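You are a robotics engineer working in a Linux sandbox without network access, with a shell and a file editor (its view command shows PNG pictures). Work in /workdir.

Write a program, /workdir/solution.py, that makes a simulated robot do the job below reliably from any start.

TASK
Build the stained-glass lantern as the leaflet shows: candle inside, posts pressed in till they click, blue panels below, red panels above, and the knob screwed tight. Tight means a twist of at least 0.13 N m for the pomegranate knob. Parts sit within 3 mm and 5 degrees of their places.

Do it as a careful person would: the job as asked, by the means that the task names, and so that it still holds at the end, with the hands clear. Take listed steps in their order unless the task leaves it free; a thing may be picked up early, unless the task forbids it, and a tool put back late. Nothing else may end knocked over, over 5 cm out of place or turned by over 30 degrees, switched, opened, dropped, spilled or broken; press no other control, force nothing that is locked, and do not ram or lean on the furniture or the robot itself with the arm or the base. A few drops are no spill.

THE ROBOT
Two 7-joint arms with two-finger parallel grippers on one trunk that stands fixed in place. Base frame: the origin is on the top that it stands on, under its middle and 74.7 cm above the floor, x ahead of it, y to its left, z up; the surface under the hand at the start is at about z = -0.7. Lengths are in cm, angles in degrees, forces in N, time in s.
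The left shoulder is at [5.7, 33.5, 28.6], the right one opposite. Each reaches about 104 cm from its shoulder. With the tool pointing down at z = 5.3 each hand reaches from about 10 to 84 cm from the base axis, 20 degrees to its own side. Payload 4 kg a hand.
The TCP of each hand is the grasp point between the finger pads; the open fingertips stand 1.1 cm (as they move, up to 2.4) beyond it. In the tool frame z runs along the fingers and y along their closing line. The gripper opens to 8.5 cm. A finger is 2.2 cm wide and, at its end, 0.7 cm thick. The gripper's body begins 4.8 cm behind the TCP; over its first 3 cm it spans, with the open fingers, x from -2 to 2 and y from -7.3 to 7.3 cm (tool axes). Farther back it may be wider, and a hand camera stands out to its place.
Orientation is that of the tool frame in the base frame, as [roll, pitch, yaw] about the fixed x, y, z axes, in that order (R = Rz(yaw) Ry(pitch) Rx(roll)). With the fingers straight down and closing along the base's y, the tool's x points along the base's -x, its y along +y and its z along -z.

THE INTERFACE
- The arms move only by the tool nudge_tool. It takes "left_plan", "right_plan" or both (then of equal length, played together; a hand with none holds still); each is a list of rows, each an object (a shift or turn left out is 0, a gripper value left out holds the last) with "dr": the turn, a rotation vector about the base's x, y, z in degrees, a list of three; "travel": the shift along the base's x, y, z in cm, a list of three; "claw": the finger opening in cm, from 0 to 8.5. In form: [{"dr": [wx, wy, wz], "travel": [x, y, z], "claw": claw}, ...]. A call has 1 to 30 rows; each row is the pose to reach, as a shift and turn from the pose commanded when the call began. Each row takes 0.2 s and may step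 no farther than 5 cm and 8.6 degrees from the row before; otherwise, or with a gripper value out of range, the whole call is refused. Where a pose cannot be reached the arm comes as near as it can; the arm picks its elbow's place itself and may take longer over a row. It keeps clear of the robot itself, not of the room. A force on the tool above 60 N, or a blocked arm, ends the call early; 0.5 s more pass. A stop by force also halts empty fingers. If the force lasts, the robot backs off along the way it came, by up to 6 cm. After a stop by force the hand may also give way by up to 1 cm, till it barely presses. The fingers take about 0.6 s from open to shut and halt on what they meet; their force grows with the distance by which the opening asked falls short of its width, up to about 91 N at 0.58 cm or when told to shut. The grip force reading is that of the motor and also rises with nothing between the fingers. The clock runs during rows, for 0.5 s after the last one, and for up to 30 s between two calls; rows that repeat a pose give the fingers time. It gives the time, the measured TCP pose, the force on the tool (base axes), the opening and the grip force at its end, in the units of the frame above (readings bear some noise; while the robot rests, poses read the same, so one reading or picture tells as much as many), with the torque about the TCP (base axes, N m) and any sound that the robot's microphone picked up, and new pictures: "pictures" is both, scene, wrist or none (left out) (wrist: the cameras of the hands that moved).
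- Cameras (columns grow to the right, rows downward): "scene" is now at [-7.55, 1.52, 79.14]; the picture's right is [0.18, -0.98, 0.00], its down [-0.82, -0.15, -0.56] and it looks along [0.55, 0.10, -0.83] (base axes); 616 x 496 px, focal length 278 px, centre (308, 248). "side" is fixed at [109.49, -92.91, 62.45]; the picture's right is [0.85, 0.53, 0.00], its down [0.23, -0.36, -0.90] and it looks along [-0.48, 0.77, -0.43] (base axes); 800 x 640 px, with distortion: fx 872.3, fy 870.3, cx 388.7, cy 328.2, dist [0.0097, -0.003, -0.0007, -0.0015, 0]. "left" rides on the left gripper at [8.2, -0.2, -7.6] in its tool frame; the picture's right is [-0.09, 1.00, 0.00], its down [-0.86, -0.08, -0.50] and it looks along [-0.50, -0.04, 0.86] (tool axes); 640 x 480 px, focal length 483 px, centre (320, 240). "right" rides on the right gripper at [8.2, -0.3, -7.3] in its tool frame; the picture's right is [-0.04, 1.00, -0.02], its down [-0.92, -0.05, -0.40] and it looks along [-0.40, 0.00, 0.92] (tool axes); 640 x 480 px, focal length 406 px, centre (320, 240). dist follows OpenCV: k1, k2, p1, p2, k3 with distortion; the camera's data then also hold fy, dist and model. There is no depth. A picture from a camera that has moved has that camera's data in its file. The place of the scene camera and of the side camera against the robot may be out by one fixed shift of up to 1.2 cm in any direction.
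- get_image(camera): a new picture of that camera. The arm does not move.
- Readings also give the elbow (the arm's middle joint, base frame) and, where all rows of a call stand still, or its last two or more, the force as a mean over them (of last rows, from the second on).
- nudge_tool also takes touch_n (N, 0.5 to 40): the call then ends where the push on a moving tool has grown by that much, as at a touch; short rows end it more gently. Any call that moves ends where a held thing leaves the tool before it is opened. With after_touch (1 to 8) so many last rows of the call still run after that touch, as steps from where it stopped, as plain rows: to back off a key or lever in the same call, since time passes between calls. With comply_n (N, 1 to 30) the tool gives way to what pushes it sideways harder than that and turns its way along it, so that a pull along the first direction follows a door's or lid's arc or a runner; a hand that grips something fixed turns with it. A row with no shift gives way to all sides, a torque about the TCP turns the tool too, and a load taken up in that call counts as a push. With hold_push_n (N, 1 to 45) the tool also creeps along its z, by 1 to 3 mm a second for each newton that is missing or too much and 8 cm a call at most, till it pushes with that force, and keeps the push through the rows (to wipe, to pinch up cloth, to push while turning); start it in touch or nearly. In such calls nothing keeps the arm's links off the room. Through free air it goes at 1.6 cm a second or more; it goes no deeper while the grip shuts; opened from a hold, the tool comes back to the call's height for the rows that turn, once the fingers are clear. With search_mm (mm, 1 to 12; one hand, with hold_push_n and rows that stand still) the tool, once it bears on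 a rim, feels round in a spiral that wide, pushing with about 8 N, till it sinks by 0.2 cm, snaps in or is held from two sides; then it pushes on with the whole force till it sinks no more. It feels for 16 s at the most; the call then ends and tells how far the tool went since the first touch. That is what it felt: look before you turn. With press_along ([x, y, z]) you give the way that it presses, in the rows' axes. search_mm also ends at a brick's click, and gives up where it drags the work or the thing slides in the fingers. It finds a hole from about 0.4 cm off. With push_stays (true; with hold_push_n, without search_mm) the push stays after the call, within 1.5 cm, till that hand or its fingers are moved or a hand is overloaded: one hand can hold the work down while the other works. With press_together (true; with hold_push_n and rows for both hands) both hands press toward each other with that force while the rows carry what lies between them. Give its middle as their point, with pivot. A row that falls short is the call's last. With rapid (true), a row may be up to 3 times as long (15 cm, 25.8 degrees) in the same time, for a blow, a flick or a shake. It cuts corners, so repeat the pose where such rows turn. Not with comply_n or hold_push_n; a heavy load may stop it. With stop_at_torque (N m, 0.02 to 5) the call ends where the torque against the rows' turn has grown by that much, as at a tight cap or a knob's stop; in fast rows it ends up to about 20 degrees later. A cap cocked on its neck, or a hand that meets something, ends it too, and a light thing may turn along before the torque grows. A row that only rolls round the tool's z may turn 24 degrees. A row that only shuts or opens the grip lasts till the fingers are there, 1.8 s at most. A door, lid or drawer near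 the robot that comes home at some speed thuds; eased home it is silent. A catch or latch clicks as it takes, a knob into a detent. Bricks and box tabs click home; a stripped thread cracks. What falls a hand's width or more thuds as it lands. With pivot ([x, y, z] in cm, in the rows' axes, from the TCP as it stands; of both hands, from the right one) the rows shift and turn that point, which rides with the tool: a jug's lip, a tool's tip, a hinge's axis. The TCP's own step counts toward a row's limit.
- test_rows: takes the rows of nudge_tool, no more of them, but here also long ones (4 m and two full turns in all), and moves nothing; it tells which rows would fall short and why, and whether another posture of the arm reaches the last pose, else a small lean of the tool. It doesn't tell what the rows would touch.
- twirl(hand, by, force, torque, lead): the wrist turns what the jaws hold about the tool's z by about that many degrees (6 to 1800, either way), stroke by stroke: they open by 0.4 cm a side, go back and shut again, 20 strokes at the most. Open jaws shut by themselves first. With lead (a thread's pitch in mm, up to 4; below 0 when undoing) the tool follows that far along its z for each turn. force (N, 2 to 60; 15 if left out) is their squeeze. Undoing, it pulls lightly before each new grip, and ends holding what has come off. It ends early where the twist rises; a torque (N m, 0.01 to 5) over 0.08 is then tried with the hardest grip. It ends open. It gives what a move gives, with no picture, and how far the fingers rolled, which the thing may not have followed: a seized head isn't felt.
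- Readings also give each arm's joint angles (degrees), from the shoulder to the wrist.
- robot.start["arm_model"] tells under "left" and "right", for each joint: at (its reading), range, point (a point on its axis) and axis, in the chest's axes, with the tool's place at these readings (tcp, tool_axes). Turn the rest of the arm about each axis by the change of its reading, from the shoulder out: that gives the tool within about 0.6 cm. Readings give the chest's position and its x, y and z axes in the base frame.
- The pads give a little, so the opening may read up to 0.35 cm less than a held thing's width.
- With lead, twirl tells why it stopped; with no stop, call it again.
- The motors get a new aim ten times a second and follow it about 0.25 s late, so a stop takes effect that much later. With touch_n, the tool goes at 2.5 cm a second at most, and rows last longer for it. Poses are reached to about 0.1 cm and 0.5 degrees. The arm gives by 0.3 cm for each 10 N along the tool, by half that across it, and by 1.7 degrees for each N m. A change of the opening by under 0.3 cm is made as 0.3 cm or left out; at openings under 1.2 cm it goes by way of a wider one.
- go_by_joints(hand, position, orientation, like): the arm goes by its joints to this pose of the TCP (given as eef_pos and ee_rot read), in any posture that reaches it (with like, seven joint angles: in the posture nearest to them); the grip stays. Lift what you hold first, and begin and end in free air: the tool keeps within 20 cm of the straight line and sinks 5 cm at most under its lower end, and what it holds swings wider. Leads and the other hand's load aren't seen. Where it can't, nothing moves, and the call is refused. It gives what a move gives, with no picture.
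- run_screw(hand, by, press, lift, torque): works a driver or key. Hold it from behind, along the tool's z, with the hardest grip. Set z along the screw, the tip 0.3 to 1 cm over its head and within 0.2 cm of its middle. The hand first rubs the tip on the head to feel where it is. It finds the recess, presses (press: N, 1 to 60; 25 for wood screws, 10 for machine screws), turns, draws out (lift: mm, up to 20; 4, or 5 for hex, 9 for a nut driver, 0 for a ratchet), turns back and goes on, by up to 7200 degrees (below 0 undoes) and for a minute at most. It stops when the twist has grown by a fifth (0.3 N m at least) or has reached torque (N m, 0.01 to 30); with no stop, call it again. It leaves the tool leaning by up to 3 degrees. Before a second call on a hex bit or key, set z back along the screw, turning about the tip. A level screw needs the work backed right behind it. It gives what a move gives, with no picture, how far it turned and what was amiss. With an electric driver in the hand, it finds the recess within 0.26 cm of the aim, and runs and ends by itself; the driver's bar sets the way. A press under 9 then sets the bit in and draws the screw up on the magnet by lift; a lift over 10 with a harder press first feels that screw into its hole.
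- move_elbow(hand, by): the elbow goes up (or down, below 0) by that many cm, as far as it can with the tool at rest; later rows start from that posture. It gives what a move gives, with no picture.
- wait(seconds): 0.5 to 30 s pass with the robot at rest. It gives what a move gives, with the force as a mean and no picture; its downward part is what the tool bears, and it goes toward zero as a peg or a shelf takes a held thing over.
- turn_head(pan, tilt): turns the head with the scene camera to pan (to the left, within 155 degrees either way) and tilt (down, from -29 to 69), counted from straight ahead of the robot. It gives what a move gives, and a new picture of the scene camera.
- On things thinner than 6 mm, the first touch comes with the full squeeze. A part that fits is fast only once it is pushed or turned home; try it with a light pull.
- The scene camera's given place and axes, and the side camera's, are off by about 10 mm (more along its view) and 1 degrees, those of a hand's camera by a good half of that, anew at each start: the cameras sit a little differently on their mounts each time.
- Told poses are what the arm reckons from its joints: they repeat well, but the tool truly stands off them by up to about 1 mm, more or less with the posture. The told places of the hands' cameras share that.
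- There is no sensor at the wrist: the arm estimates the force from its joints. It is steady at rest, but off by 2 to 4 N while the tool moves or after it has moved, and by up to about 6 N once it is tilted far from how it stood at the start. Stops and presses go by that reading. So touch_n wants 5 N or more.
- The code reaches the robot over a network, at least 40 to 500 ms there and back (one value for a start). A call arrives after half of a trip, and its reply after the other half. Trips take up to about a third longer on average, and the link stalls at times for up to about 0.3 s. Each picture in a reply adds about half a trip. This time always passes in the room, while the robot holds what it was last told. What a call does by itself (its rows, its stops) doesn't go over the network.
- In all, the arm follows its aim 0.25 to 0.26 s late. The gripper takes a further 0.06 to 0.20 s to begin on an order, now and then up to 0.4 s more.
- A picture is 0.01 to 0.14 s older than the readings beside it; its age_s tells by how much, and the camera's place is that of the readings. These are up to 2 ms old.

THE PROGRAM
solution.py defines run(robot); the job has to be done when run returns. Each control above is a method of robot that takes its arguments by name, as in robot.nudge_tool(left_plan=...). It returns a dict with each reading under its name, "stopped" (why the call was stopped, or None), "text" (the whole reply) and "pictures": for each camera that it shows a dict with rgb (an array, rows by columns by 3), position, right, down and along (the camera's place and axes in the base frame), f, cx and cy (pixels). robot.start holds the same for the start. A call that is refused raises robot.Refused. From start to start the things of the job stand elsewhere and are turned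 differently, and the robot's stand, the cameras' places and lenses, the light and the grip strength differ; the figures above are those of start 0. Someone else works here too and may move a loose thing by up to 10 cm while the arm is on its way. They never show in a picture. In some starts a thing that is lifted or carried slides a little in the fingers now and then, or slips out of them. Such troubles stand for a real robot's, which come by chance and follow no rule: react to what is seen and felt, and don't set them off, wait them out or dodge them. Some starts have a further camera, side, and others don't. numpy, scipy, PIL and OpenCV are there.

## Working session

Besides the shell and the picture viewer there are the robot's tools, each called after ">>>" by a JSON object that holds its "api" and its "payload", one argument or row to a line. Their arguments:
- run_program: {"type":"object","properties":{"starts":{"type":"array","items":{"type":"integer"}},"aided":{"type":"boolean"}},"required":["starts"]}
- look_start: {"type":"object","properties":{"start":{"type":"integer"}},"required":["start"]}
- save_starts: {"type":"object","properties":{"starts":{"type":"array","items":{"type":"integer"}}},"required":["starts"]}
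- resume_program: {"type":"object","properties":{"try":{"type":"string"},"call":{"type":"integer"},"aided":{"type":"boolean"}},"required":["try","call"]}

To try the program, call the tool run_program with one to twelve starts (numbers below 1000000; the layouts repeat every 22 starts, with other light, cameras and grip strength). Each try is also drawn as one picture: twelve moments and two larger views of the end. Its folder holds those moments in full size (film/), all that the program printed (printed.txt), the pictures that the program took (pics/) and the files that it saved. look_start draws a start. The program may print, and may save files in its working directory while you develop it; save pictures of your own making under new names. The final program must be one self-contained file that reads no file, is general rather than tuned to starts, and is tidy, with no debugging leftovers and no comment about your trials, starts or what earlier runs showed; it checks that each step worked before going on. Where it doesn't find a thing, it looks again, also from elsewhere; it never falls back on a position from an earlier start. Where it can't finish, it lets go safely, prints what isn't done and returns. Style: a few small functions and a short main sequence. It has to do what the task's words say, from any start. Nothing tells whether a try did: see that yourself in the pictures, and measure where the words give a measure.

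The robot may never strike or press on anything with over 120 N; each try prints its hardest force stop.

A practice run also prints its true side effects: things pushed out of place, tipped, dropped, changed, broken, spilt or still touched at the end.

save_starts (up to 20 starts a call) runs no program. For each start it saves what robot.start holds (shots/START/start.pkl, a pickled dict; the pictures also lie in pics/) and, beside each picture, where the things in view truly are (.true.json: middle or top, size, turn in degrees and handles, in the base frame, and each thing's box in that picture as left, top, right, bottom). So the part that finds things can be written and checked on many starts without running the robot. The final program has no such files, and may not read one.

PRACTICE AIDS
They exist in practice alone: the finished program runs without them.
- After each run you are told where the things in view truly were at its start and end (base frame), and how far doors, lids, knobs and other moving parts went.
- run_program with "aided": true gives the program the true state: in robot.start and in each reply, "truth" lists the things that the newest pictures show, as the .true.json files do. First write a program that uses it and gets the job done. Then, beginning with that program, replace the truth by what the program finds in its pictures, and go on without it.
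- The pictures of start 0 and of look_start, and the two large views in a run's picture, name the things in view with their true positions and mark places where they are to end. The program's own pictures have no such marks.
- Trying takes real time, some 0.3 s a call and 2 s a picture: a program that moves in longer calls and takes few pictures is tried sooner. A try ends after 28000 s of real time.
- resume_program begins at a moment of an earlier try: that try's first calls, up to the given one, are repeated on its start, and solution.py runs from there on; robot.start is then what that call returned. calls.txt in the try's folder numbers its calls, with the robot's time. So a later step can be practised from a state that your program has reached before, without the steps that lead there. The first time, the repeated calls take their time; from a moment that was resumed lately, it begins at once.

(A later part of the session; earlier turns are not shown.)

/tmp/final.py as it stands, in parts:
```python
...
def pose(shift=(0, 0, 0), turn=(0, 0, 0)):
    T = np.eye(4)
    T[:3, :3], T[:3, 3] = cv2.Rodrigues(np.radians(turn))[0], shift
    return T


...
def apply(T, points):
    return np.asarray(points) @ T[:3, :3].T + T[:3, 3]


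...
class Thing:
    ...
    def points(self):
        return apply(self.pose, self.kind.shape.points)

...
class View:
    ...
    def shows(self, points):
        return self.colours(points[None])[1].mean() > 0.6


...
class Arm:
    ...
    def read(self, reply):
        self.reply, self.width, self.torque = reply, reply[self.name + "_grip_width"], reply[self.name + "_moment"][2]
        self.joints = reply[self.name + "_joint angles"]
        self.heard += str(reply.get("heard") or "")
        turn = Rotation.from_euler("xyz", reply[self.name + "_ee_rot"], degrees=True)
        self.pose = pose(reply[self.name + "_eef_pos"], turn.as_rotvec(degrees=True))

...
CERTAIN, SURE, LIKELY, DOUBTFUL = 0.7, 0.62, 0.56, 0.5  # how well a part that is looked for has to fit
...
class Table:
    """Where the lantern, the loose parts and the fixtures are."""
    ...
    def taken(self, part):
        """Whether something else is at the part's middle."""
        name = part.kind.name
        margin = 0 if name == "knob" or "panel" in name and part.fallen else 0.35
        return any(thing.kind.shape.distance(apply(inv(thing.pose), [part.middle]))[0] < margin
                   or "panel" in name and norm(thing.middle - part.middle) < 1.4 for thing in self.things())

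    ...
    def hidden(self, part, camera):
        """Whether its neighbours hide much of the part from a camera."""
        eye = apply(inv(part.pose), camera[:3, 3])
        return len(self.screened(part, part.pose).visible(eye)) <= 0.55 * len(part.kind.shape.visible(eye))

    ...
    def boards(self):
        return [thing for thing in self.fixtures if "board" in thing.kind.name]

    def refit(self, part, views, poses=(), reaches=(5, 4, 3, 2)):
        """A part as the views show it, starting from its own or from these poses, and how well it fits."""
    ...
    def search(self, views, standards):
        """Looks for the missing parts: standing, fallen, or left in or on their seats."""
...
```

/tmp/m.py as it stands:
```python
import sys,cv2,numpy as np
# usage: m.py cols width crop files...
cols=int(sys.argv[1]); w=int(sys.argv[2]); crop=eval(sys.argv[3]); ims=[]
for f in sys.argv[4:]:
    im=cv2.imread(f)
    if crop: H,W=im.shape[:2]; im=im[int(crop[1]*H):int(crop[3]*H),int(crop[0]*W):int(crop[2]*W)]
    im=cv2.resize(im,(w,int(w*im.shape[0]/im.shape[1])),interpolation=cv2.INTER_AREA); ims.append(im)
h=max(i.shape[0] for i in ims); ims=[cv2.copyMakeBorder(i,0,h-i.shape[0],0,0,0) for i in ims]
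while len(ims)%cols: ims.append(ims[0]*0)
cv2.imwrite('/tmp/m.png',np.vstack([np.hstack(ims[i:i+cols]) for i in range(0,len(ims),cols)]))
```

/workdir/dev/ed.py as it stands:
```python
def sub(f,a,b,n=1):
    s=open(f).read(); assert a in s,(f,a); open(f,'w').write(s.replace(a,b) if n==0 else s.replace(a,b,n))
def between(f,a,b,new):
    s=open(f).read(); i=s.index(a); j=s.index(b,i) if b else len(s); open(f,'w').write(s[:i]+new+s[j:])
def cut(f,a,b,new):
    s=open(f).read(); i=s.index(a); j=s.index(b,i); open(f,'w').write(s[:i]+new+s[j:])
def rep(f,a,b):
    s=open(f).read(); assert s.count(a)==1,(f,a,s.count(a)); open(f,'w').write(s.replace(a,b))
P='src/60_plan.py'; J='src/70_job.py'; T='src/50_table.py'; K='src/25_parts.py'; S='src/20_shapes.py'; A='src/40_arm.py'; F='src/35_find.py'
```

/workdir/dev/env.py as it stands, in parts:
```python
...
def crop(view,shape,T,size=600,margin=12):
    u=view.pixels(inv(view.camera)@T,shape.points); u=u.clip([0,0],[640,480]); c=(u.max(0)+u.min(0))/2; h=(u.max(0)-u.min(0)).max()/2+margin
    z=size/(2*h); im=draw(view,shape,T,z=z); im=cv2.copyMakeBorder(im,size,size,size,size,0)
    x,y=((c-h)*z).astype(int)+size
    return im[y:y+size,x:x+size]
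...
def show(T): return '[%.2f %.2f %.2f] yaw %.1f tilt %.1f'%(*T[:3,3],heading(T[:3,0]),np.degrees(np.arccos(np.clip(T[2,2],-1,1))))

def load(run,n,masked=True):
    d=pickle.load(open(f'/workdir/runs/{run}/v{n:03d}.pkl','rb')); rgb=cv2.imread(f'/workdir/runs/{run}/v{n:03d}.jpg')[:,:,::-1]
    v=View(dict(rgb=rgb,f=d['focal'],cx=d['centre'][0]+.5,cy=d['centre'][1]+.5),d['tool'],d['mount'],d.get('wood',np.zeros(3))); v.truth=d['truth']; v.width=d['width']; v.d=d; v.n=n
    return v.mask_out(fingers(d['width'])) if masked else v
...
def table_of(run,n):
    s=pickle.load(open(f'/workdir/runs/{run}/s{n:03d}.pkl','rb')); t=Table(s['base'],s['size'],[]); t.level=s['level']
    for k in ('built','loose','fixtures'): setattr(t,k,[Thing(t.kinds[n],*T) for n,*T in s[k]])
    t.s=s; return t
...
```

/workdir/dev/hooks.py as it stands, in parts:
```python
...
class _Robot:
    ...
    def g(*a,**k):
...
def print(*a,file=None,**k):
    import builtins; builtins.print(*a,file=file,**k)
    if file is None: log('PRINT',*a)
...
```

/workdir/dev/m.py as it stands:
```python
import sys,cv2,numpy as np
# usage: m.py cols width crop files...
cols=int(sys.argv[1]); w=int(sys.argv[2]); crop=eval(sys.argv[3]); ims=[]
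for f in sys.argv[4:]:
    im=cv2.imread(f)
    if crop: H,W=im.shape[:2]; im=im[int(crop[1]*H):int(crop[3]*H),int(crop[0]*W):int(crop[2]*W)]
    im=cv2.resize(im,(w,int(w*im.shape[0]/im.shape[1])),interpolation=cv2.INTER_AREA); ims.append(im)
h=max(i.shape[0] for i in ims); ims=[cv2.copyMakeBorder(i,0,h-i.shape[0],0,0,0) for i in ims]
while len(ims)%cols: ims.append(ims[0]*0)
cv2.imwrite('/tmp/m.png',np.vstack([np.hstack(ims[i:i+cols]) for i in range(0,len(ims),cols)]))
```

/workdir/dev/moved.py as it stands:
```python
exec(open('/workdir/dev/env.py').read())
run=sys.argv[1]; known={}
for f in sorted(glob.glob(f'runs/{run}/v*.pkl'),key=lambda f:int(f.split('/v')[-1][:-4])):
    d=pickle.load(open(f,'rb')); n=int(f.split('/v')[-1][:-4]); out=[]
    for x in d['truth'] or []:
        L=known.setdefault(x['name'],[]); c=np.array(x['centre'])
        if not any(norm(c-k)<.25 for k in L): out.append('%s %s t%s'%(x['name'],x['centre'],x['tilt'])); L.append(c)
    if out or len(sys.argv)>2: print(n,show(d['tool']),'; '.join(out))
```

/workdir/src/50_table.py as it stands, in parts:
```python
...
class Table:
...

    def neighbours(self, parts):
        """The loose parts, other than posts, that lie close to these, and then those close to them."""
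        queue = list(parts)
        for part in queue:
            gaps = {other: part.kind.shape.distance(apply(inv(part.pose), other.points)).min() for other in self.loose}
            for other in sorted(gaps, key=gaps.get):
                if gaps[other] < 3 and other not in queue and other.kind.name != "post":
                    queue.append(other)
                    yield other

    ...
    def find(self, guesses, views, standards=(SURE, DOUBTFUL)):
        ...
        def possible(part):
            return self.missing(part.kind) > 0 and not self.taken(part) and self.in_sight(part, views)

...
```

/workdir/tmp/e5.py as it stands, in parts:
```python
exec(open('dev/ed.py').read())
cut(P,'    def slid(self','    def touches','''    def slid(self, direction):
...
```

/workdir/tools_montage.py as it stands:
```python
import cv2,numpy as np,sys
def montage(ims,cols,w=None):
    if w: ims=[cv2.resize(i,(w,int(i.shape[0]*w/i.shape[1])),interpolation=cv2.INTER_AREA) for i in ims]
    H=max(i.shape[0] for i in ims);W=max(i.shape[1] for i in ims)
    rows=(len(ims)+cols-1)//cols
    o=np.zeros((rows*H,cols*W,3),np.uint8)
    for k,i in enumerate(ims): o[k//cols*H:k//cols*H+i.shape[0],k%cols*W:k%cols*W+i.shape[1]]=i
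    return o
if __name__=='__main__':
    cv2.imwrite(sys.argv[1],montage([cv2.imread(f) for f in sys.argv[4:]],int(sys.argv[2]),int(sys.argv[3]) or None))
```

```bash
cd /workdir && awk '$1>=410 && $1<=420' runs/037_start112/log.txt | cut -c1-260; awk '$1>=716 && $1<=750' runs/037_start112/log.txt | cut -c1-300; awk '$1>=580 && $1<=592' runs/037_start114/log.txt | cut -c1-260;  awk '$1>=633 && $1<=690' runs/037_start114/log.txt | cut -c1-300 | tail -12; python dev/moved.py 037_start112 | head -30
```

```text
411 1206     r  {} [34.37, -36.82, 11.2] F [0.2, 0.8, -0.6] M -0.14 w 8.53 0.0 
414 1210   fit inspect 0.78 d[-0.18 -0.14  0.06] r[0.  0.5 1. ] [0.77 0.77 0.77]
414 1211   plan right rail RELAY grasp [2.68 0.00 2.09] y180.0 t10.0 open 3.1 from [40.56 -33.43 1.24] y119.4 t0.0 to [38.00 -4.00 0.52] y-90.0 t0.0
416 1217     r  {'touch_n': 7} [39.35, -31.11, 3.69] F [-0.9, 0.0, -0.3] M -0.15 w 3.13 0.0 stopped in row 11: touch
417 1218     r  {} [39.36, -31.1, 3.69] F [-0.8, 0.1, -0.6] M -0.13 w 3.13 0.0 
418 1220   TROUBLE in carry_out the hand met something on its way to the rail
418 1220   TROUBLE in advance the hand met something on its way to the rail
418 1220 PRINT Looking again: the hand met something on its way to the rail
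717 2308     l  {} [48.04, -0.54, 25.23] F [-0.3, 0.3, -1.6] M 0.27 w 1.11 65.8 left hand out of reach, approached as far as the arm can: row 17 (row 17: joint 1 at its end (1 is at the shoulder); short by 0.3 cm and 3.0 degrees)
718 2309     l  {} [48.06, -0.54, 26.72] F [1.0, 1.6, -2.6] M -0.02 w 1.11 66.6 left hand out of reach, approached as far as the arm can: row 1 (row 1: joint 1 at its end (1 is at the shoulder); short by 2.3 cm and 0.0 degrees)
720 2314 REFUSED go_by_joints it found no way there; nothing moved
721 2318     l  {} [49.3, 4.43, 24.59] F [0.3, 0.6, -3.8] M 0.13 w 1.11 66.2 left hand out of reach, approached as far as the arm can: row 13 (row 13: joint 1 at its end (1 is at the shoulder); short by 1.2 cm and 1.0 degrees)
722 2319     l  {} [49.36, 4.62, 26.68] F [1.4, 1.9, -1.8] M 0.17 w 1.11 66.1 left hand out of reach, approached as far as the arm can: row 1 (row 1: joint 1 at its end (1 is at the shoulder); short by 1.8 cm and 0.0 degrees)
723 2321     l  {} [49.33, 4.64, 26.66] F [0.6, 1.3, -1.6] M 0.19 w 1.11 66.6 
724 2325 REFUSED go_by_joints it found no way there; nothing moved
725 2326     r  {} [47.96, -49.98, 39.98] F [-0.6, -0.8, -0.1] M -0.12 w 3.13 0.1 
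734 2351    seen in hand 0.75 rail d[-0.18  0.09 -0.02] r[-0.5  0.1 -0.6]
735 2357   fit examine 0.71 d[-1.23  0.09 -0.58] r[-0.6 42.1 -0.4] [0.71 0.71 0.71]
737 2366     l  {} [40.19, -3.52, 24.19] F [2.2, -0.8, -2.2] M 0.16 w 1.11 66.6 left hand out of reach, approached as far as the arm can: row 15 (row 15: joint 1 at its end (1 is at the shoulder); short by 0.7 cm and 4.0 degrees)
738 2367     l  {} [40.13, -3.43, 32.12] F [0.5, 0.4, -2.2] M -0.02 w 1.11 66.2 left hand out of reach, approached as far as the arm can: row 3 (row 3: joint 1 at its end (1 is at the shoulder); short by 4.0 cm and 0.0 degrees)
740 2374 REFUSED go_by_joints it found no way there; nothing moved
741 2378     l  {} [39.69, 3.2, 18.92] F [0.7, 0.5, -3.1] M 0.16 w 1.11 66.1 left hand out of reach, approached as far as the arm can: row 14 (row 14: joint 1 at its end (1 is at the shoulder); short by 0.9 cm and 1.0 degrees)
742 2380     l  {} [39.7, 3.4, 34.39] F [1.2, 0.5, -2.6] M 0.11 w 1.11 66.2 left hand out of reach, approached as far as the arm can: row 4 (row 4: joint 1 at its end (1 is at the shoulder); short by 1.3 cm and 0.0 degrees)
743 2381     l  {} [39.68, 3.41, 34.4] F [1.1, 1.1, -2.5] M 0.13 w 1.11 66.2 
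744 2385 REFUSED go_by_joints it found no way there; nothing moved
744 2385   TROUBLE in carry_out the left arm could not get to [38. -5.  5.]
744 2385   TROUBLE in advance the left arm could not get to [38. -5.  5.]
744 2385 PRINT Looking again: the left arm could not get to [38. -5.  5.]
745 2391     l  {'touch_n': 6} [48.03, 49.94, 25.17] F [1.9, 0.3, -1.8] M 0.21 w 1.11 66.5 
746 2398     l  {'touch_n': 6} [48.02, 49.99, 10.35] F [0.2, 0.7, -0.9] M 0.05 w 1.11 66.5 
747 2403     l  {'touch_n': 6} [48.05, 49.95, 2.67] F [0.0, 0.8, -2.4] M 0.12 w 1.11 66.5 stopped in row 18: touch
748 2404     l  {} [48.05, 49.96, 2.67] F [-0.1, 1.4, -2.9] M 0.11 w 2.59 0.3 
582 1805   fit inspect 0.81 d[-0.03  0.04  0.01] r[-0.  -0.  -0.3] [0.81 0.81 0.81]
582 1807   plan right red panel SEAT grasp [0.00 0.00 3.93] y180.0 t0.0 open 2.5 from [54.56 -49.28 3.35] y81.5 t0.0 to [50.73 -18.14 12.98] y137.0 t0.0
584 1812     r  {'touch_n': 7} [54.57, -49.27, 7.22] F [1.7, 0.9, 1.4] M 0.11 w 2.49 0.1 
585 1813     r  {} [54.57, -49.27, 7.24] F [1.7, 1.0, 1.6] M 0.11 w 0.48 41.7 
586 1815     r  {} [54.57, -49.27, 7.24] F [1.7, 1.0, 1.6] M 0.11 w 0.44 41.6 
588 1819     r  {} [52.06, -29.24, 26.2] F [0.7, 0.5, 2.3] M -0.11 w 0.0 35.5 heard: thud / stopped in row 10: the held thing left the tool; the commanded pose is now the measured one
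589 1821     r  {} [52.07, -29.23, 26.22] F [0.9, 0.7, 2.5] M -0.06 w 2.49 0.0 
590 1822   TROUBLE in carry_out a part slipped from the right hand
590 1822   TROUBLE in advance a part slipped from the right hand
590 1822 PRINT Looking again: a part slipped from the right hand
633 1968   review [596, 598, 600, 602, 604, 606, 608, 610, 612, 614, 616, 618, 623, 625, 627, 629, 631, 633] missing {} base [54.05 -14.55 -0.59] y47.1 t0.0 [('red panel', '[23.83 10.26 4.31] y83.7 t0.0')]
633 1968 ADVANCE red panel [  3  22  41  66 -14  97  44] [  59   14   44  128   23   26 -106]
633 1969   TROUBLE in advance no red panel is found where a hand can take it
633 1969 PRINT Looking again: no red panel is found where a hand can take it
638 1999     l go_by_joints {'hand': 'left', 'position': [48.0, 50.0, 40.0], 'orientation': [180.0, 0.0, -10.000000000000002], 'like': [-22, 19, 0, 66, 0, 95, 32]} [47.99, 50.01, 40.03] F [-1.1, -0.3, 0.7] M 0.18 w 8.51 0.1 
665 2034   lantern True 0.68 5 [53.93 -14.63 -0.59] y47.0 t0.0
676 2055     l  {} [13.04, 7.43, 28.97] F [0.1, 3.0, -1.4] M -0.12 w 8.51 0.1 left hand out of reach, approached as far as the arm can: row 5 (row 5: the arm would meet the robot's body; short by 1.7 cm and 3.0 degrees)
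680 2064     l go_by_joints {'hand': 'left', 'position': [48.0, 50.0, 40.0], 'orientation': [180.0, 0.0, -10.000000000000002], 'like': [-22, 19, 0, 66, 0, 95, 32]} [48.02, 50.02, 39.99] F [-1.1, 1.4, -0.5] M -0.01 w 8.51 0.1 
681 2067     l  {} [15.39, 8.66, 29.62] F [-0.6, 4.9, -1.6] M -0.37 w 8.51 0.1 left hand out of reach, approached as far as the arm can: row 15 (row 15: the arm would meet the robot's body; short by 3.7 cm and 3.0 degrees)
684 2072 PRINT Looking again: the left arm could not get to [13.  6. 29.]
9 [27.01 53.86 37.32] yaw 2.8 tilt 152.8 lantern base [53.4, 2.0, 1.4] t0; lantern candle [35.1, 21.0, 3.2] t0; blue lattice panel [57.1, -32.3, 4.0] t0; red lattice panel [56.9, -18.4, 4.0] t0; cross rail [40.3, -38.3, 1.3] t0; blue lattice panel [65.6, -29.7, 4.0] t0; red lattice panel [61.9, -18.0, 4.0] t0; cross rail [40.2, -33.2, 1.3] t0; blue lattice panel [46.7, -18.1, 4.0] t0; red lattice panel [50.9, -18.3, 4.0] t0; cross rail [34.6, -21.5, 0.9] t9; blue lattice panel [54.5, -29.9, 4.0] t0; red lattice panel [46.2, -29.2, 4.0] t0; cross rail [22.8, -32.4, 0.5] t0; top frame [56.0, 24.6, 1.3] t0; lantern roof [55.9, 39.7, 3.8] t0
93 [54.67 2.40 10.71] yaw -43.1 tilt 170.2 lantern candle [54.3, 2.7, 8.3] t0
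95 [53.90 1.68 9.19] yaw -42.8 tilt 170.1 lantern candle [53.5, 2.0, 6.8] t0
101 [49.98 -4.29 14.04] yaw -43.0 tilt 170.1 lantern candle [53.5, 2.0, 3.7] t0
205 [59.06 4.19 27.57] yaw 107.6 tilt 179.7 blue lattice panel [59.0, 4.2, 23.1] t0
207 [58.42 3.50 26.01] yaw 107.6 tilt 179.7 blue lattice panel [58.3, 3.5, 21.5] t0
215 [44.03 9.86 47.58] yaw 0.1 tilt 135.0 blue lattice panel [43.9, 0.2, 31.9] t45
224 [58.30 3.37 26.30] yaw 107.3 tilt 179.9 blue lattice panel [58.2, 3.4, 21.8] t0
232 [60.28 3.96 22.09] yaw 107.2 tilt 165.2 blue lattice panel [58.3, 3.4, 6.1] t0
251 [21.60 -58.53 39.43] yaw -0.4 tilt 156.1 blue lattice panel [62.6, -29.5, 1.9] t108
300 [52.88 7.44 27.44] yaw 17.4 tilt 179.8 blue lattice panel [52.8, 7.5, 23.5] t0
302 [52.24 6.59 25.96] yaw 17.1 tilt 179.9 blue lattice panel [52.2, 6.7, 22.0] t0
310 [54.24 -0.07 17.97] yaw 17.3 tilt 179.9 blue lattice panel [52.1, 6.6, 6.1] t0
324 [55.80 -2.04 27.46] yaw 17.2 tilt 179.5 blue lattice panel [55.7, -2.0, 23.5] t0
326 [54.98 -2.74 25.98] yaw 16.7 tilt 179.0 blue lattice panel [54.9, -2.7, 22.0] t0
334 [57.14 -9.45 17.91] yaw 17.3 tilt 179.9 blue lattice panel [55.0, -2.7, 6.1] t0
347 [70.70 -29.37 11.41] yaw 88.6 tilt 179.6 blue lattice panel [63.4, -32.3, 2.1] t90
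359 [35.93 14.49 42.94] yaw -155.1 tilt 135.1 red lattice panel [55.2, -18.0, 1.9] t72; cross rail [40.7, -38.4, 1.3] t0; red lattice panel [59.6, -17.2, 2.1] t89; cross rail [40.5, -33.4, 1.3] t0; red lattice panel [48.2, -18.6, 2.1] t90; red lattice panel [43.6, -27.5, 0.9] t90
374 [49.92 0.17 28.01] yaw -72.9 tilt 179.8 blue lattice panel [49.5, 1.3, 23.5] t1
376 [49.24 -0.62 26.56] yaw -72.3 tilt 179.6 blue lattice panel [48.8, 0.5, 22.1] t1
383 [47.40 -1.27 26.53] yaw -72.8 tilt 165.1 blue lattice panel [48.9, 0.5, 6.1] t0
398 [59.14 4.04 22.86] yaw 107.4 tilt 160.1 cross rail [59.0, 4.2, 20.6] t0
400 [58.47 3.17 21.36] yaw 106.9 tilt 160.1 cross rail [58.4, 3.3, 19.1] t0
407 [55.67 5.31 19.52] yaw 107.5 tilt 155.2 cross rail [58.2, 3.4, 10.0] t0
518 [46.00 -46.38 10.86] yaw -59.9 tilt 174.5 red lattice panel [55.4, -18.2, 1.9] t72; cross rail [41.2, -38.9, 1.3] t0; red lattice panel [59.9, -17.3, 2.1] t89; cross rail [42.1, -35.7, 1.3] t90; red lattice panel [48.5, -19.0, 2.1] t90; cross rail [34.9, -21.8, 0.9] t7; red lattice panel [44.0, -27.9, 0.9] t90
607 [52.89 7.44 22.75] yaw 17.4 tilt 180.0 cross rail [52.8, 7.5, 20.8] t1
609 [52.21 6.56 21.32] yaw 17.4 tilt 179.5 cross rail [52.1, 6.6, 19.3] t1
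617 [43.90 -15.51 41.84] yaw -0.2 tilt 134.8 cross rail [43.9, 0.0, 32.0] t45
650 [54.31 -0.05 19.91] yaw 16.9 tilt 179.8 cross rail [52.2, 6.7, 10.0] t0
669 [42.51 -4.01 18.51] yaw 90.3 tilt 179.6 cross rail [37.9, -4.1, 0.5] t0
```

```bash
cd /workdir && awk '$1>=336 && $1<=358' runs/037_start112/log.txt | cut -c1-260; python - <<'EOF'
exec(open('/workdir/dev/env.py').read())
for f in sorted(glob.glob('runs/037_start112/s*.pkl'),key=lambda f:int(f.split('/s')[-1][:-4]))[::1][:22]:
    n=int(f.split('/s')[-1][:-4]); t=table_of('037_start112',n)
    if n in (72,73,74,75,288,498,595): print(n,[(b.kind.name,show(b.pose)) for b in t.boards()])
EOF
ls runs/037_start112/o3[3-6]*; python dev/m.py 2 800 None runs/037_start112/o347_inspect.jpg runs/037_start112/o349_inspect.jpg runs/037_start112/o412_inspect.jpg runs/037_start112/o414_inspect.jpg
```

```text
336  986   fit check_seat 0.57 d[-0.   -0.01 -0.  ] r[ 0.  -0.   0.1] [0.57 0.57 0.34]
336  986   fit check_seat 0.55 d[-0.    0.02  0.07] r[0.1 0.2 0.2] 
336  987 ADVANCE blue panel [-23  20  -1  66   0  95  32] [ 40  45   5  62  -4  73 -18]
340 1000   fit inspect 0.63 d[ 0.06  0.05 -0.13] r[-1.9 -0.2  0.2] [0.63 0.63 0.63]
340 1002   plan right blue panel SLIDE grasp [-0.00 3.04 0.49] y-90.0 t75.0 open 1.0 from [62.55 -29.56 1.98] y88.4 t70.1 to [63.63 -32.36 1.89] y88.4 t90.0
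342 1009     r  {'touch_n': 6} [62.01, -29.58, 5.35] F [0.0, 1.2, 0.1] M -0.22 w 0.92 0.1 
343 1011     r  {'touch_n': 6} [62.01, -29.54, 4.75] F [0.6, 0.7, 1.3] M -0.16 w 0.92 0.1 stopped in row 7: touch
343 1011    left [0.03 0.   0.45] of 1.0
344 1016     r  {'hold_push_n': 6, 'press_along': [0, 0, -1]} [63.15, -32.12, 4.79] F [-2.5, 2.4, 6.8] M -0.11 w 0.97 0.6 
345 1018 ADVANCE blue panel [-23  20  -1  66   0  95  32] [ 6 43  8 84 -7 48  3]
349 1028   fit inspect 0.54 d[ 0.    0.26 -0.1 ] r[0.  0.5 0.4] [0.54 0.54 0.54]
349 1028   plan right blue panel SEAT HANDOVER grasp [-3.21 1.52 0.00] y180.0 t90.0 open 7.4 from [63.52 -32.35 2.15] y-91.1 t90.0 to [48.89 0.47 6.07] y107.3 t0.0
351 1036     r  {'touch_n': 7} [63.58, -29.09, 3.34] F [0.5, -0.3, 2.2] M -0.09 w 7.45 1.6 
352 1039     r  {} [63.71, -29.04, 3.55] F [1.7, 1.9, 5.1] M -0.24 w 6.64 10.3 
353 1043     r  {} [63.67, -29.05, 3.57] F [0.9, 1.3, 5.3] M -0.25 w 6.64 78.1 
354 1046     r  {} [63.67, -29.05, 3.57] F [0.9, 1.4, 5.2] M -0.25 w 6.64 77.8 
73 [('post board', '[48.27 30.01 -0.05] yaw 12.4 tilt 0.0'), ('panel board', '[52.07 -24.93 -0.05] yaw -1.4 tilt 0.0')]
288 [('post board', '[48.27 30.01 -0.05] yaw 12.4 tilt 0.0'), ('panel board', '[52.04 -24.92 -0.05] yaw -1.4 tilt 0.0')]
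498 [('post board', '[48.25 29.97 -0.05] yaw 12.3 tilt 0.0'), ('panel board', '[52.47 -24.95 -0.05] yaw -1.0 tilt 0.0')]
595 [('post board', '[48.26 30.01 -0.05] yaw 12.3 tilt 0.0'), ('panel board', '[52.85 -25.23 -0.05] yaw 0.0 tilt 0.0')]
runs/037_start112/o334_check_seat.jpg
runs/037_start112/o336_check_seat.jpg
runs/037_start112/o338_inspect.jpg
runs/037_start112/o340_inspect.jpg
runs/037_start112/o347_inspect.jpg
runs/037_start112/o349_inspect.jpg
runs/037_start112/o359_examine.jpg
runs/037_start112/o361_examine.jpg
```

View /tmp/m.png

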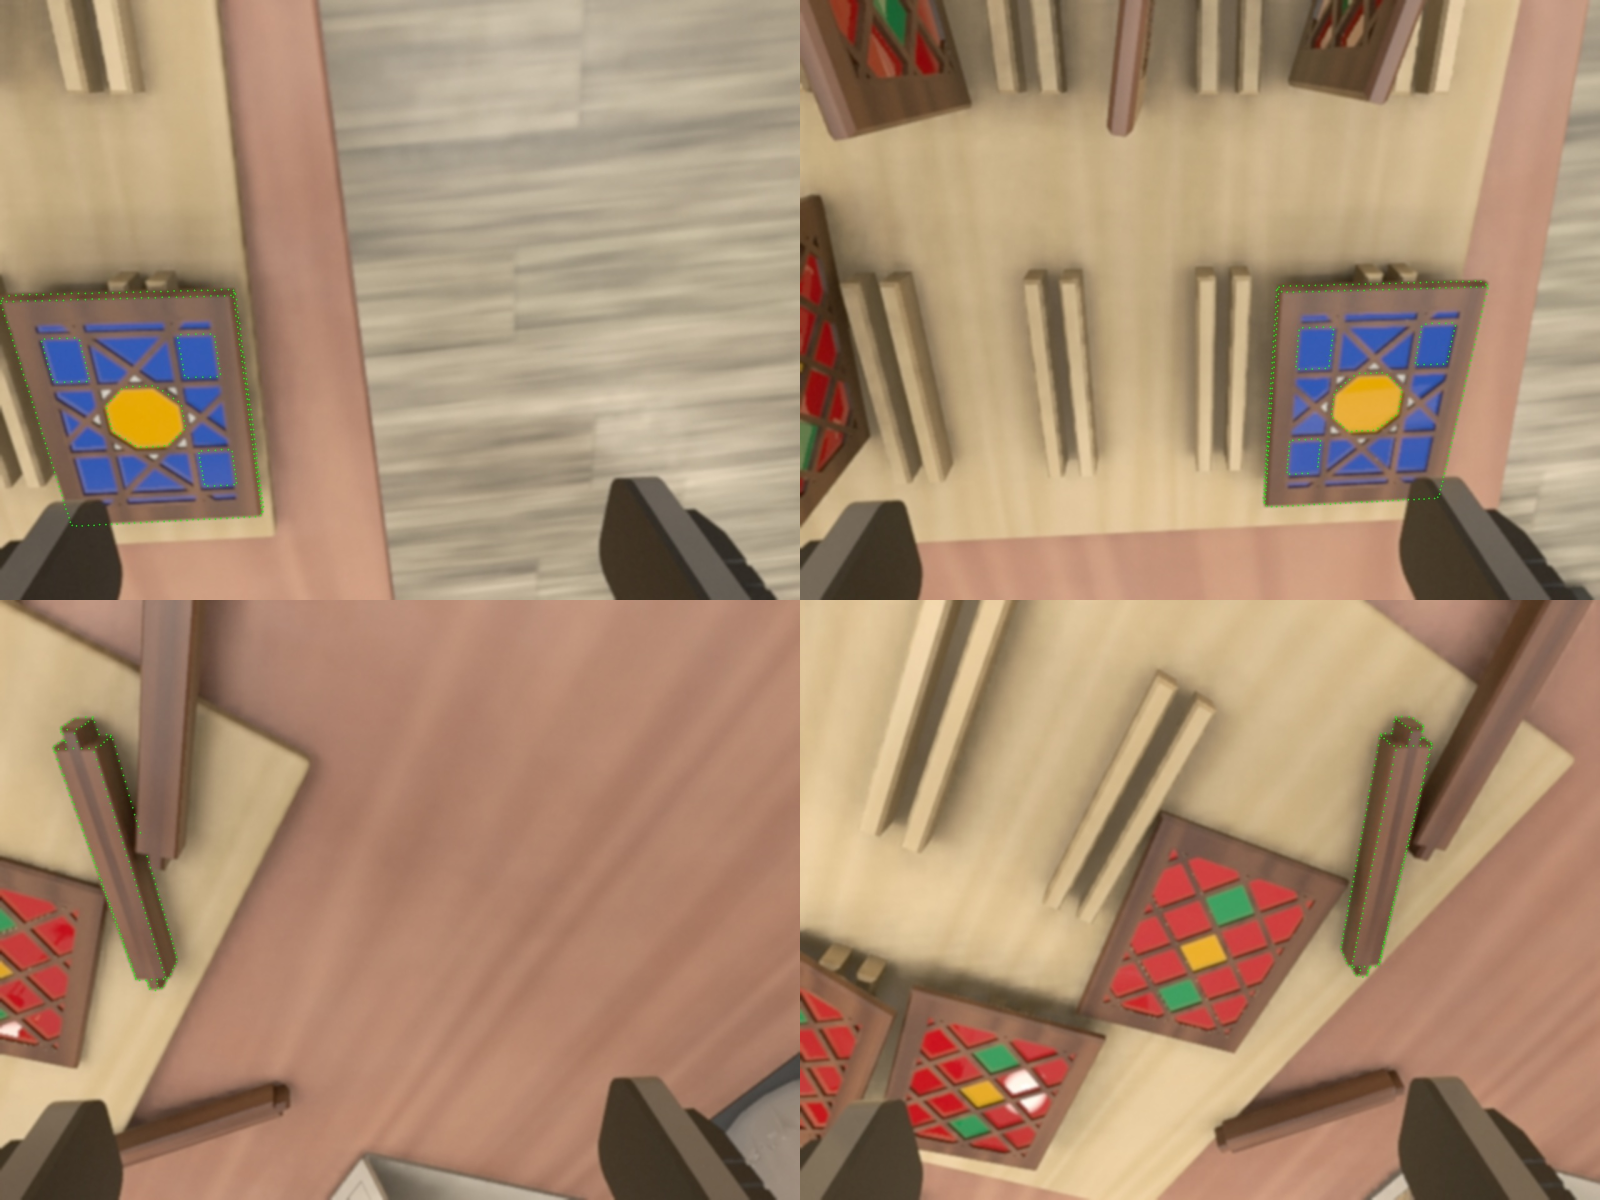

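```bash
cd /workdir && export OMP_NUM_THREADS=1 OPENBLAS_NUM_THREADS=1 && cat > /tmp/t.py <<'EOF'
exec(open('/workdir/dev/env.py').read())
ims=[]
t=table_of('037_start114',633); V=[load('037_start114',n) for n in [596, 598, 600, 602, 604, 606, 608, 610, 612, 614, 616, 618, 623, 625, 627, 629, 631, 633]]
p=[x for x in t.loose if 'panel' in x.kind.name][0]
print(t.refit(p,V)[1],[v.n for v in V if v.shows(p.points) and not t.hidden(p,v.camera)],[(f.kind.name,show(f.pose)) for f in t.fixtures])
ims+=[crop(v,p.kind.shape,p.pose,400,60) for v in V if v.shows(p.points) and not t.hidden(p,v.camera)][:2]
tr=[x for x in V[-1].truth if 'red' in x['name'] and x['centre'][2]<3] if 'name' in V[-1].truth[0] else V[-1].truth[:1]; print(tr)
T=pose((47.9,-21.5,1.0),(0,0,137))@pose(turn=(90,0,0)); q=Thing(p.kind,T)
ims2=[crop(v,p.kind.shape,T,400,40) for v in V if v.shows(q.points)][-8:]
t=table_of('037_start112',498); V=[load('037_start112',int(f.split('/v')[-1][:-4])) for f in sorted(glob.glob('runs/037_start112/v4[2-9]?.pkl')) ]
p=[x for x in t.loose if 'panel' in x.kind.name and x.pose[0,3]<30][0]
print(t.refit(p,V)[1],[v.n for v in V if v.shows(p.points) and not t.hidden(p,v.camera)])
ims+=[crop(v,p.kind.shape,p.pose,400,60) for v in V if v.shows(p.points) and not t.hidden(p,v.camera)][:2]
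ims+=ims2; ims+=[ims[0]*0]*(-len(ims)%4)
cv2.imwrite('/tmp/m.png',np.vstack([np.hstack(ims[i:i+4]) for i in range(0,len(ims),4)]))
EOF
python /tmp/t.py; grep ADVANCE runs/037_start112/log.txt | awk '$1>590 && $1<900'; cat dev/det5.py; cat src/45_calibrate.py | sed -n 1,30p
```

```text
0.6608540279298165 [608, 618] [('pedestal', '[6.28 33.44 -0.59] yaw 0.0 tilt 0.0'), ('pedestal', '[6.26 -33.47 -0.59] yaw 0.0 tilt 0.0'), ('leaflet', '[18.69 -1.70 -0.79] yaw -6.6 tilt 0.0'), ('post board', '[49.51 17.22 -0.59] yaw -14.4 tilt 0.0'), ('panel board', '[46.72 -40.38 -0.59] yaw -15.4 tilt 0.0')]
[{'name': 'red lattice panel', 'centre': [47.9, -21.5, 1.0], 'size': [8.6, 0.5, 6.5], 'yaw': 137.0, 'tilt': 117, 'foot_top_z': [-0.7, 2.7]}]
0.5765167497306648 [451, 453]
595 1962 ADVANCE rail [-25  20  -4  66   1  95  31] [-29  20 -11  65   4  95  29]
652 2133 ADVANCE rail [ 20  29  -5  88   3  63 -43] [-28  20 -10  65   3  95  30]
667 2170 ADVANCE rail [-22  20   0  66   0  95  32] [ 41  51 -25  81  31  73  14]
690 2225 ADVANCE rail [-22  20   0  66   0  95  32] [ 31  45 -15  60  10  76 -27]
824 2726 ADVANCE rail [-44  23 -37  65  14  96  21] [-12  19  17  66  -6  95  37]
895 2875 ADVANCE rail [  66   34   -9  105   60   60 -115] [-12  20  17  66  -6  96  37]
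exec(open('dev/det0.py').read())
_j=Table.refit; L={}
def j(t,g,v):
    o=_j(t,g,v); L[o[0]]=o[1]; return o
Table.refit=j
for n in (list(CAL)[int(sys.argv[1])::2] if int(sys.argv[1])<2 else [int(sys.argv[1])]):
    d,V,B,s=calibrated(n); t=time.time(); tb=Table(B,s,[]); left,right=V['l'],V['r']
    tb.take_stock(left,right); t=time.time()-t
    bad=[]
    for x in d['truth'][1:]:
        e,p=min(((norm(x['centre'][:2]-p.pose[:2,3]),p) for p in tb.loose),key=lambda a:a[0])
        tilt=np.degrees(np.arccos(min(1,abs(p.pose[2,2]))))
        if e>.3 or not all(w in x['name'] for w in p.kind.name.split()) or abs(tilt-x['tilt'])>3 or abs(p.points[:,2].min()-x['foot_top_z'][0])>.25: bad.append((x['name'],x['tilt'],p.kind.name,'%.2f'%e,round(tilt),'%.2f'%(p.points[:,2].min()-x['foot_top_z'][0])))
    bad+=[('FALSE',p.kind.name,show(p.pose),round(L[p],2)) for p in tb.loose[1:] if p.kind.name in RIGHT_PARTS and min(norm(x['centre'][:2]-p.pose[:2,3]) for x in d['truth'])>1]
    print(n,len(tb.loose),[f.pose[:2,3].round(1).tolist() for f in tb.fixtures],'%.0fs'%t,bad or '')
    pickle.dump((B,s,[(t.kind.name,t.pose) for t in tb.loose],[(t.kind.name,t.pose) for t in tb.fixtures]),open(f'tmp/stock{n}.pkl','wb'))
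# ---------------------------------------------------------------- hand cameras

def survey(arm, shift=0):
    """Pictures from above of this arm's half of the table."""
    places = [(x, y) for y, way in ((54, 1), (37, -1), (20, 1), (3, -1)) for x in (31, 46, 61)[::way]]
    return [arm.look_from(arm.over((x - shift, (y + shift) * arm.side, 48), 180), claw=8.5) for x, y in places]


def circle(arm, centre):
    """Pictures of one place, with the camera turned four ways."""
    away, views = unit((centre - arm.shoulder) * [1, 1, 0]), []
    for twist in (-125, -45, 45, 125):
        upright = arm.over(43 * UP, heading(away) + 175 * arm.side + twist)
        poses = [pose(centre, lean * np.cross(away, UP)) @ upright for lean in range(5, 30, 3)]
        views += [arm.look_from(T) for T in [T for T in poses if arm.reaches(T, 0.3)][:1]]
    return views


def align_with_fingers(arm, views):
    """Corrects the camera's place by where the fingers show; returns a picture of the fingers alone."""
    still, shape = copy(views[0]).mask_out([]), pads(arm.width)
    still.image = np.median([view.image for view in views], 0)
    shifts = product(np.linspace(-1.2, 1.2, 8), np.linspace(-1.2, 1.2, 8), np.linspace(-2.8, 2.8, 9))
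    fits = (fit(shape, still.tool @ pose(arm.mount[:3, :3] @ d), [still], (1, 1, 1, 0, 0, 0), (14, 8, 4, 2, 2))
            for d in shifts)
    arm.mount[:] = inv(max(fits, key=last)[0]) @ still.camera
    for view in views:
        view.mask_out(fingers(arm.width))
    return still
```

View /tmp/m.png

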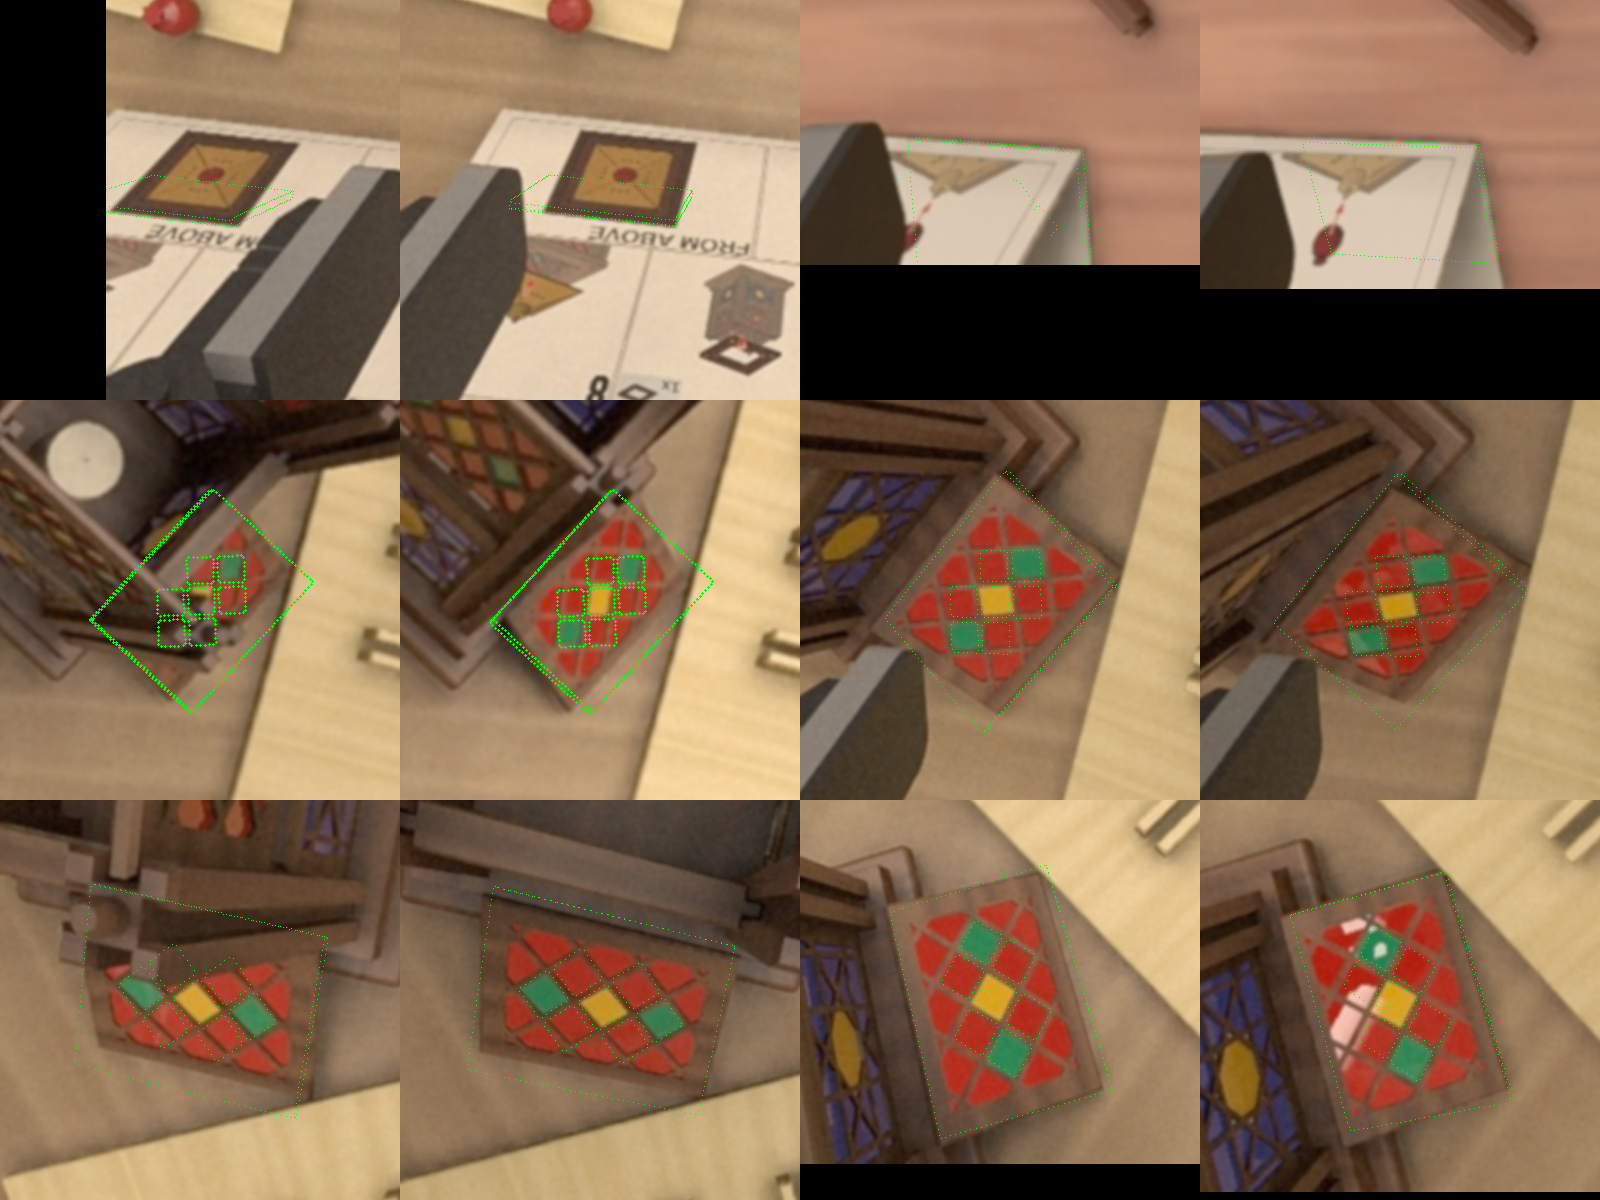

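```bash
cd /workdir && export OMP_NUM_THREADS=1 OPENBLAS_NUM_THREADS=1 && ls dev; cat > /tmp/e.py <<'EOF'
exec(open('dev/ed.py').read())
rep(T,'''    def neighbours(self, parts):''','''    def printed(self, part):
        """Whether the part would be where the leaflet stands, whose pictures can be mistaken for parts."""
        return any((abs(apply(inv(thing.pose), part.middle)[:2]) < thing.kind.shape.points.max(0)[:2]).all()
                   for thing in self.fixtures if thing.kind.name == "leaflet")

    def neighbours(self, parts):''')
rep(T,'''not self.taken(part) and self.in_sight''','''not self.taken(part) and not self.printed(part) and self.in_sight''')
EOF
python /tmp/e.py; cat > /tmp/t.py <<'EOF'
exec(open('/workdir/dev/env.py').read())
t=table_of('037_start114',633); V=[load('037_start114',n) for n in [596, 598, 600, 602, 604, 606, 608, 610, 612, 614, 616, 618, 623, 625, 627, 629, 631, 633]]
p=[x for x in t.loose if 'panel' in x.kind.name][0]; t.loose.remove(p)
_r=Table.refit; L=[]
def r(t,g,v,*a):
    o=_r(t,g,v,*a); L.append((show(g.pose),show(o[0].pose),round(o[1],2))); return o
Table.refit=r
t.search(V,(CERTAIN,SURE,SURE)); print([(x.kind.name,show(x.pose)) for x in t.loose])
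for i,l in sorted(enumerate(L),key=lambda x:-x[1][2])[:14]: print(i,*l)
print(len(L))
for a in (63,117): print(t.refit(Thing(p.kind,pose((47.9,-21.5,1.0),(0,0,137))@pose(turn=(a,0,0))),V)[1])
EOF
python /tmp/t.py
```

```text
cal0.py
cal1.py
cal2.py
cal3.py
cal4.py
cal5.py
cal6.py
cases.py
chk.py
col.py
collect.py
det0.py
det1.py
det2.py
det3.py
det4.py
det5.py
det6.py
det7.py
drop.py
ed.py
env.py
evdrops.py
ex1.py
ex2.py
ex3.py
ex4.py
fing0.py
geo0.py
geo1.py
hooks.py
hov.py
insp.py
knobplan.py
knobs.py
layouts.py
lib0.py
m.py
m_knob.py
m_panel.py
m_post.py
m_rail.py
mkdrops.py
mock.py
mock2.py
mockstate.py
modelfit.py
models_old.py
moved.py
plan0.py
plan1.py
rev.py
rev2.py
s.sh
seedrops.py
slides.py
stats.py
t1.py
tries.py
unused.py
vis0.py
[('frame', '[59.97 10.22 0.11] yaw 76.6 tilt 0.0'), ('roof', '[58.85 27.27 0.31] yaw 50.5 tilt 0.5'), ('knob', '[34.05 13.06 0.11] yaw 100.5 tilt 0.0')]
101 [47.75 -21.75 1.12] yaw 137.0 tilt 74.3 [47.98 -21.54 1.22] yaw 137.2 tilt 60.2 0.56
158 [48.49 -22.02 1.21] yaw 137.2 tilt 60.2 [47.98 -21.55 1.24] yaw 137.3 tilt 60.0 0.56
159 [47.98 -21.54 1.22] yaw 137.2 tilt 60.2 [47.98 -21.55 1.24] yaw 137.3 tilt 60.0 0.56
168 [48.11 -21.40 1.23] yaw 137.2 tilt 54.2 [47.98 -21.55 1.24] yaw 137.3 tilt 60.0 0.56
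169 [47.85 -21.68 1.23] yaw 137.2 tilt 66.2 [47.98 -21.55 1.23] yaw 137.3 tilt 60.0 0.56
89 [48.50 -21.97 1.08] yaw 137.0 tilt 62.3 [47.99 -21.52 1.16] yaw 137.2 tilt 61.4 0.55
90 [47.99 -21.49 1.08] yaw 137.0 tilt 62.3 [47.98 -21.53 1.21] yaw 137.2 tilt 60.5 0.55
99 [48.11 -21.37 1.09] yaw 137.0 tilt 56.3 [47.98 -21.52 1.18] yaw 137.1 tilt 61.2 0.55
100 [47.87 -21.62 1.09] yaw 137.0 tilt 68.3 [47.98 -21.54 1.22] yaw 137.2 tilt 60.3 0.55
160 [47.46 -21.06 1.23] yaw 137.2 tilt 60.2 [47.96 -21.53 1.22] yaw 137.0 tilt 60.1 0.55
170 [47.72 -21.82 1.26] yaw 137.2 tilt 72.2 [47.98 -21.54 1.22] yaw 137.2 tilt 60.3 0.55
43 [48.15 -21.19 -0.36] yaw 138.0 tilt 90.0 [48.00 -21.49 1.10] yaw 137.1 tilt 62.7 0.54
44 [48.00 -21.34 0.35] yaw 141.2 tilt 90.0 [47.99 -21.50 1.09] yaw 137.1 tilt 62.1 0.54
52 [48.00 -21.49 0.82] yaw 138.0 tilt 90.0 [47.99 -21.49 1.08] yaw 137.0 tilt 62.3 0.54
288
0.5561494588251934
0.3214135488620502
```

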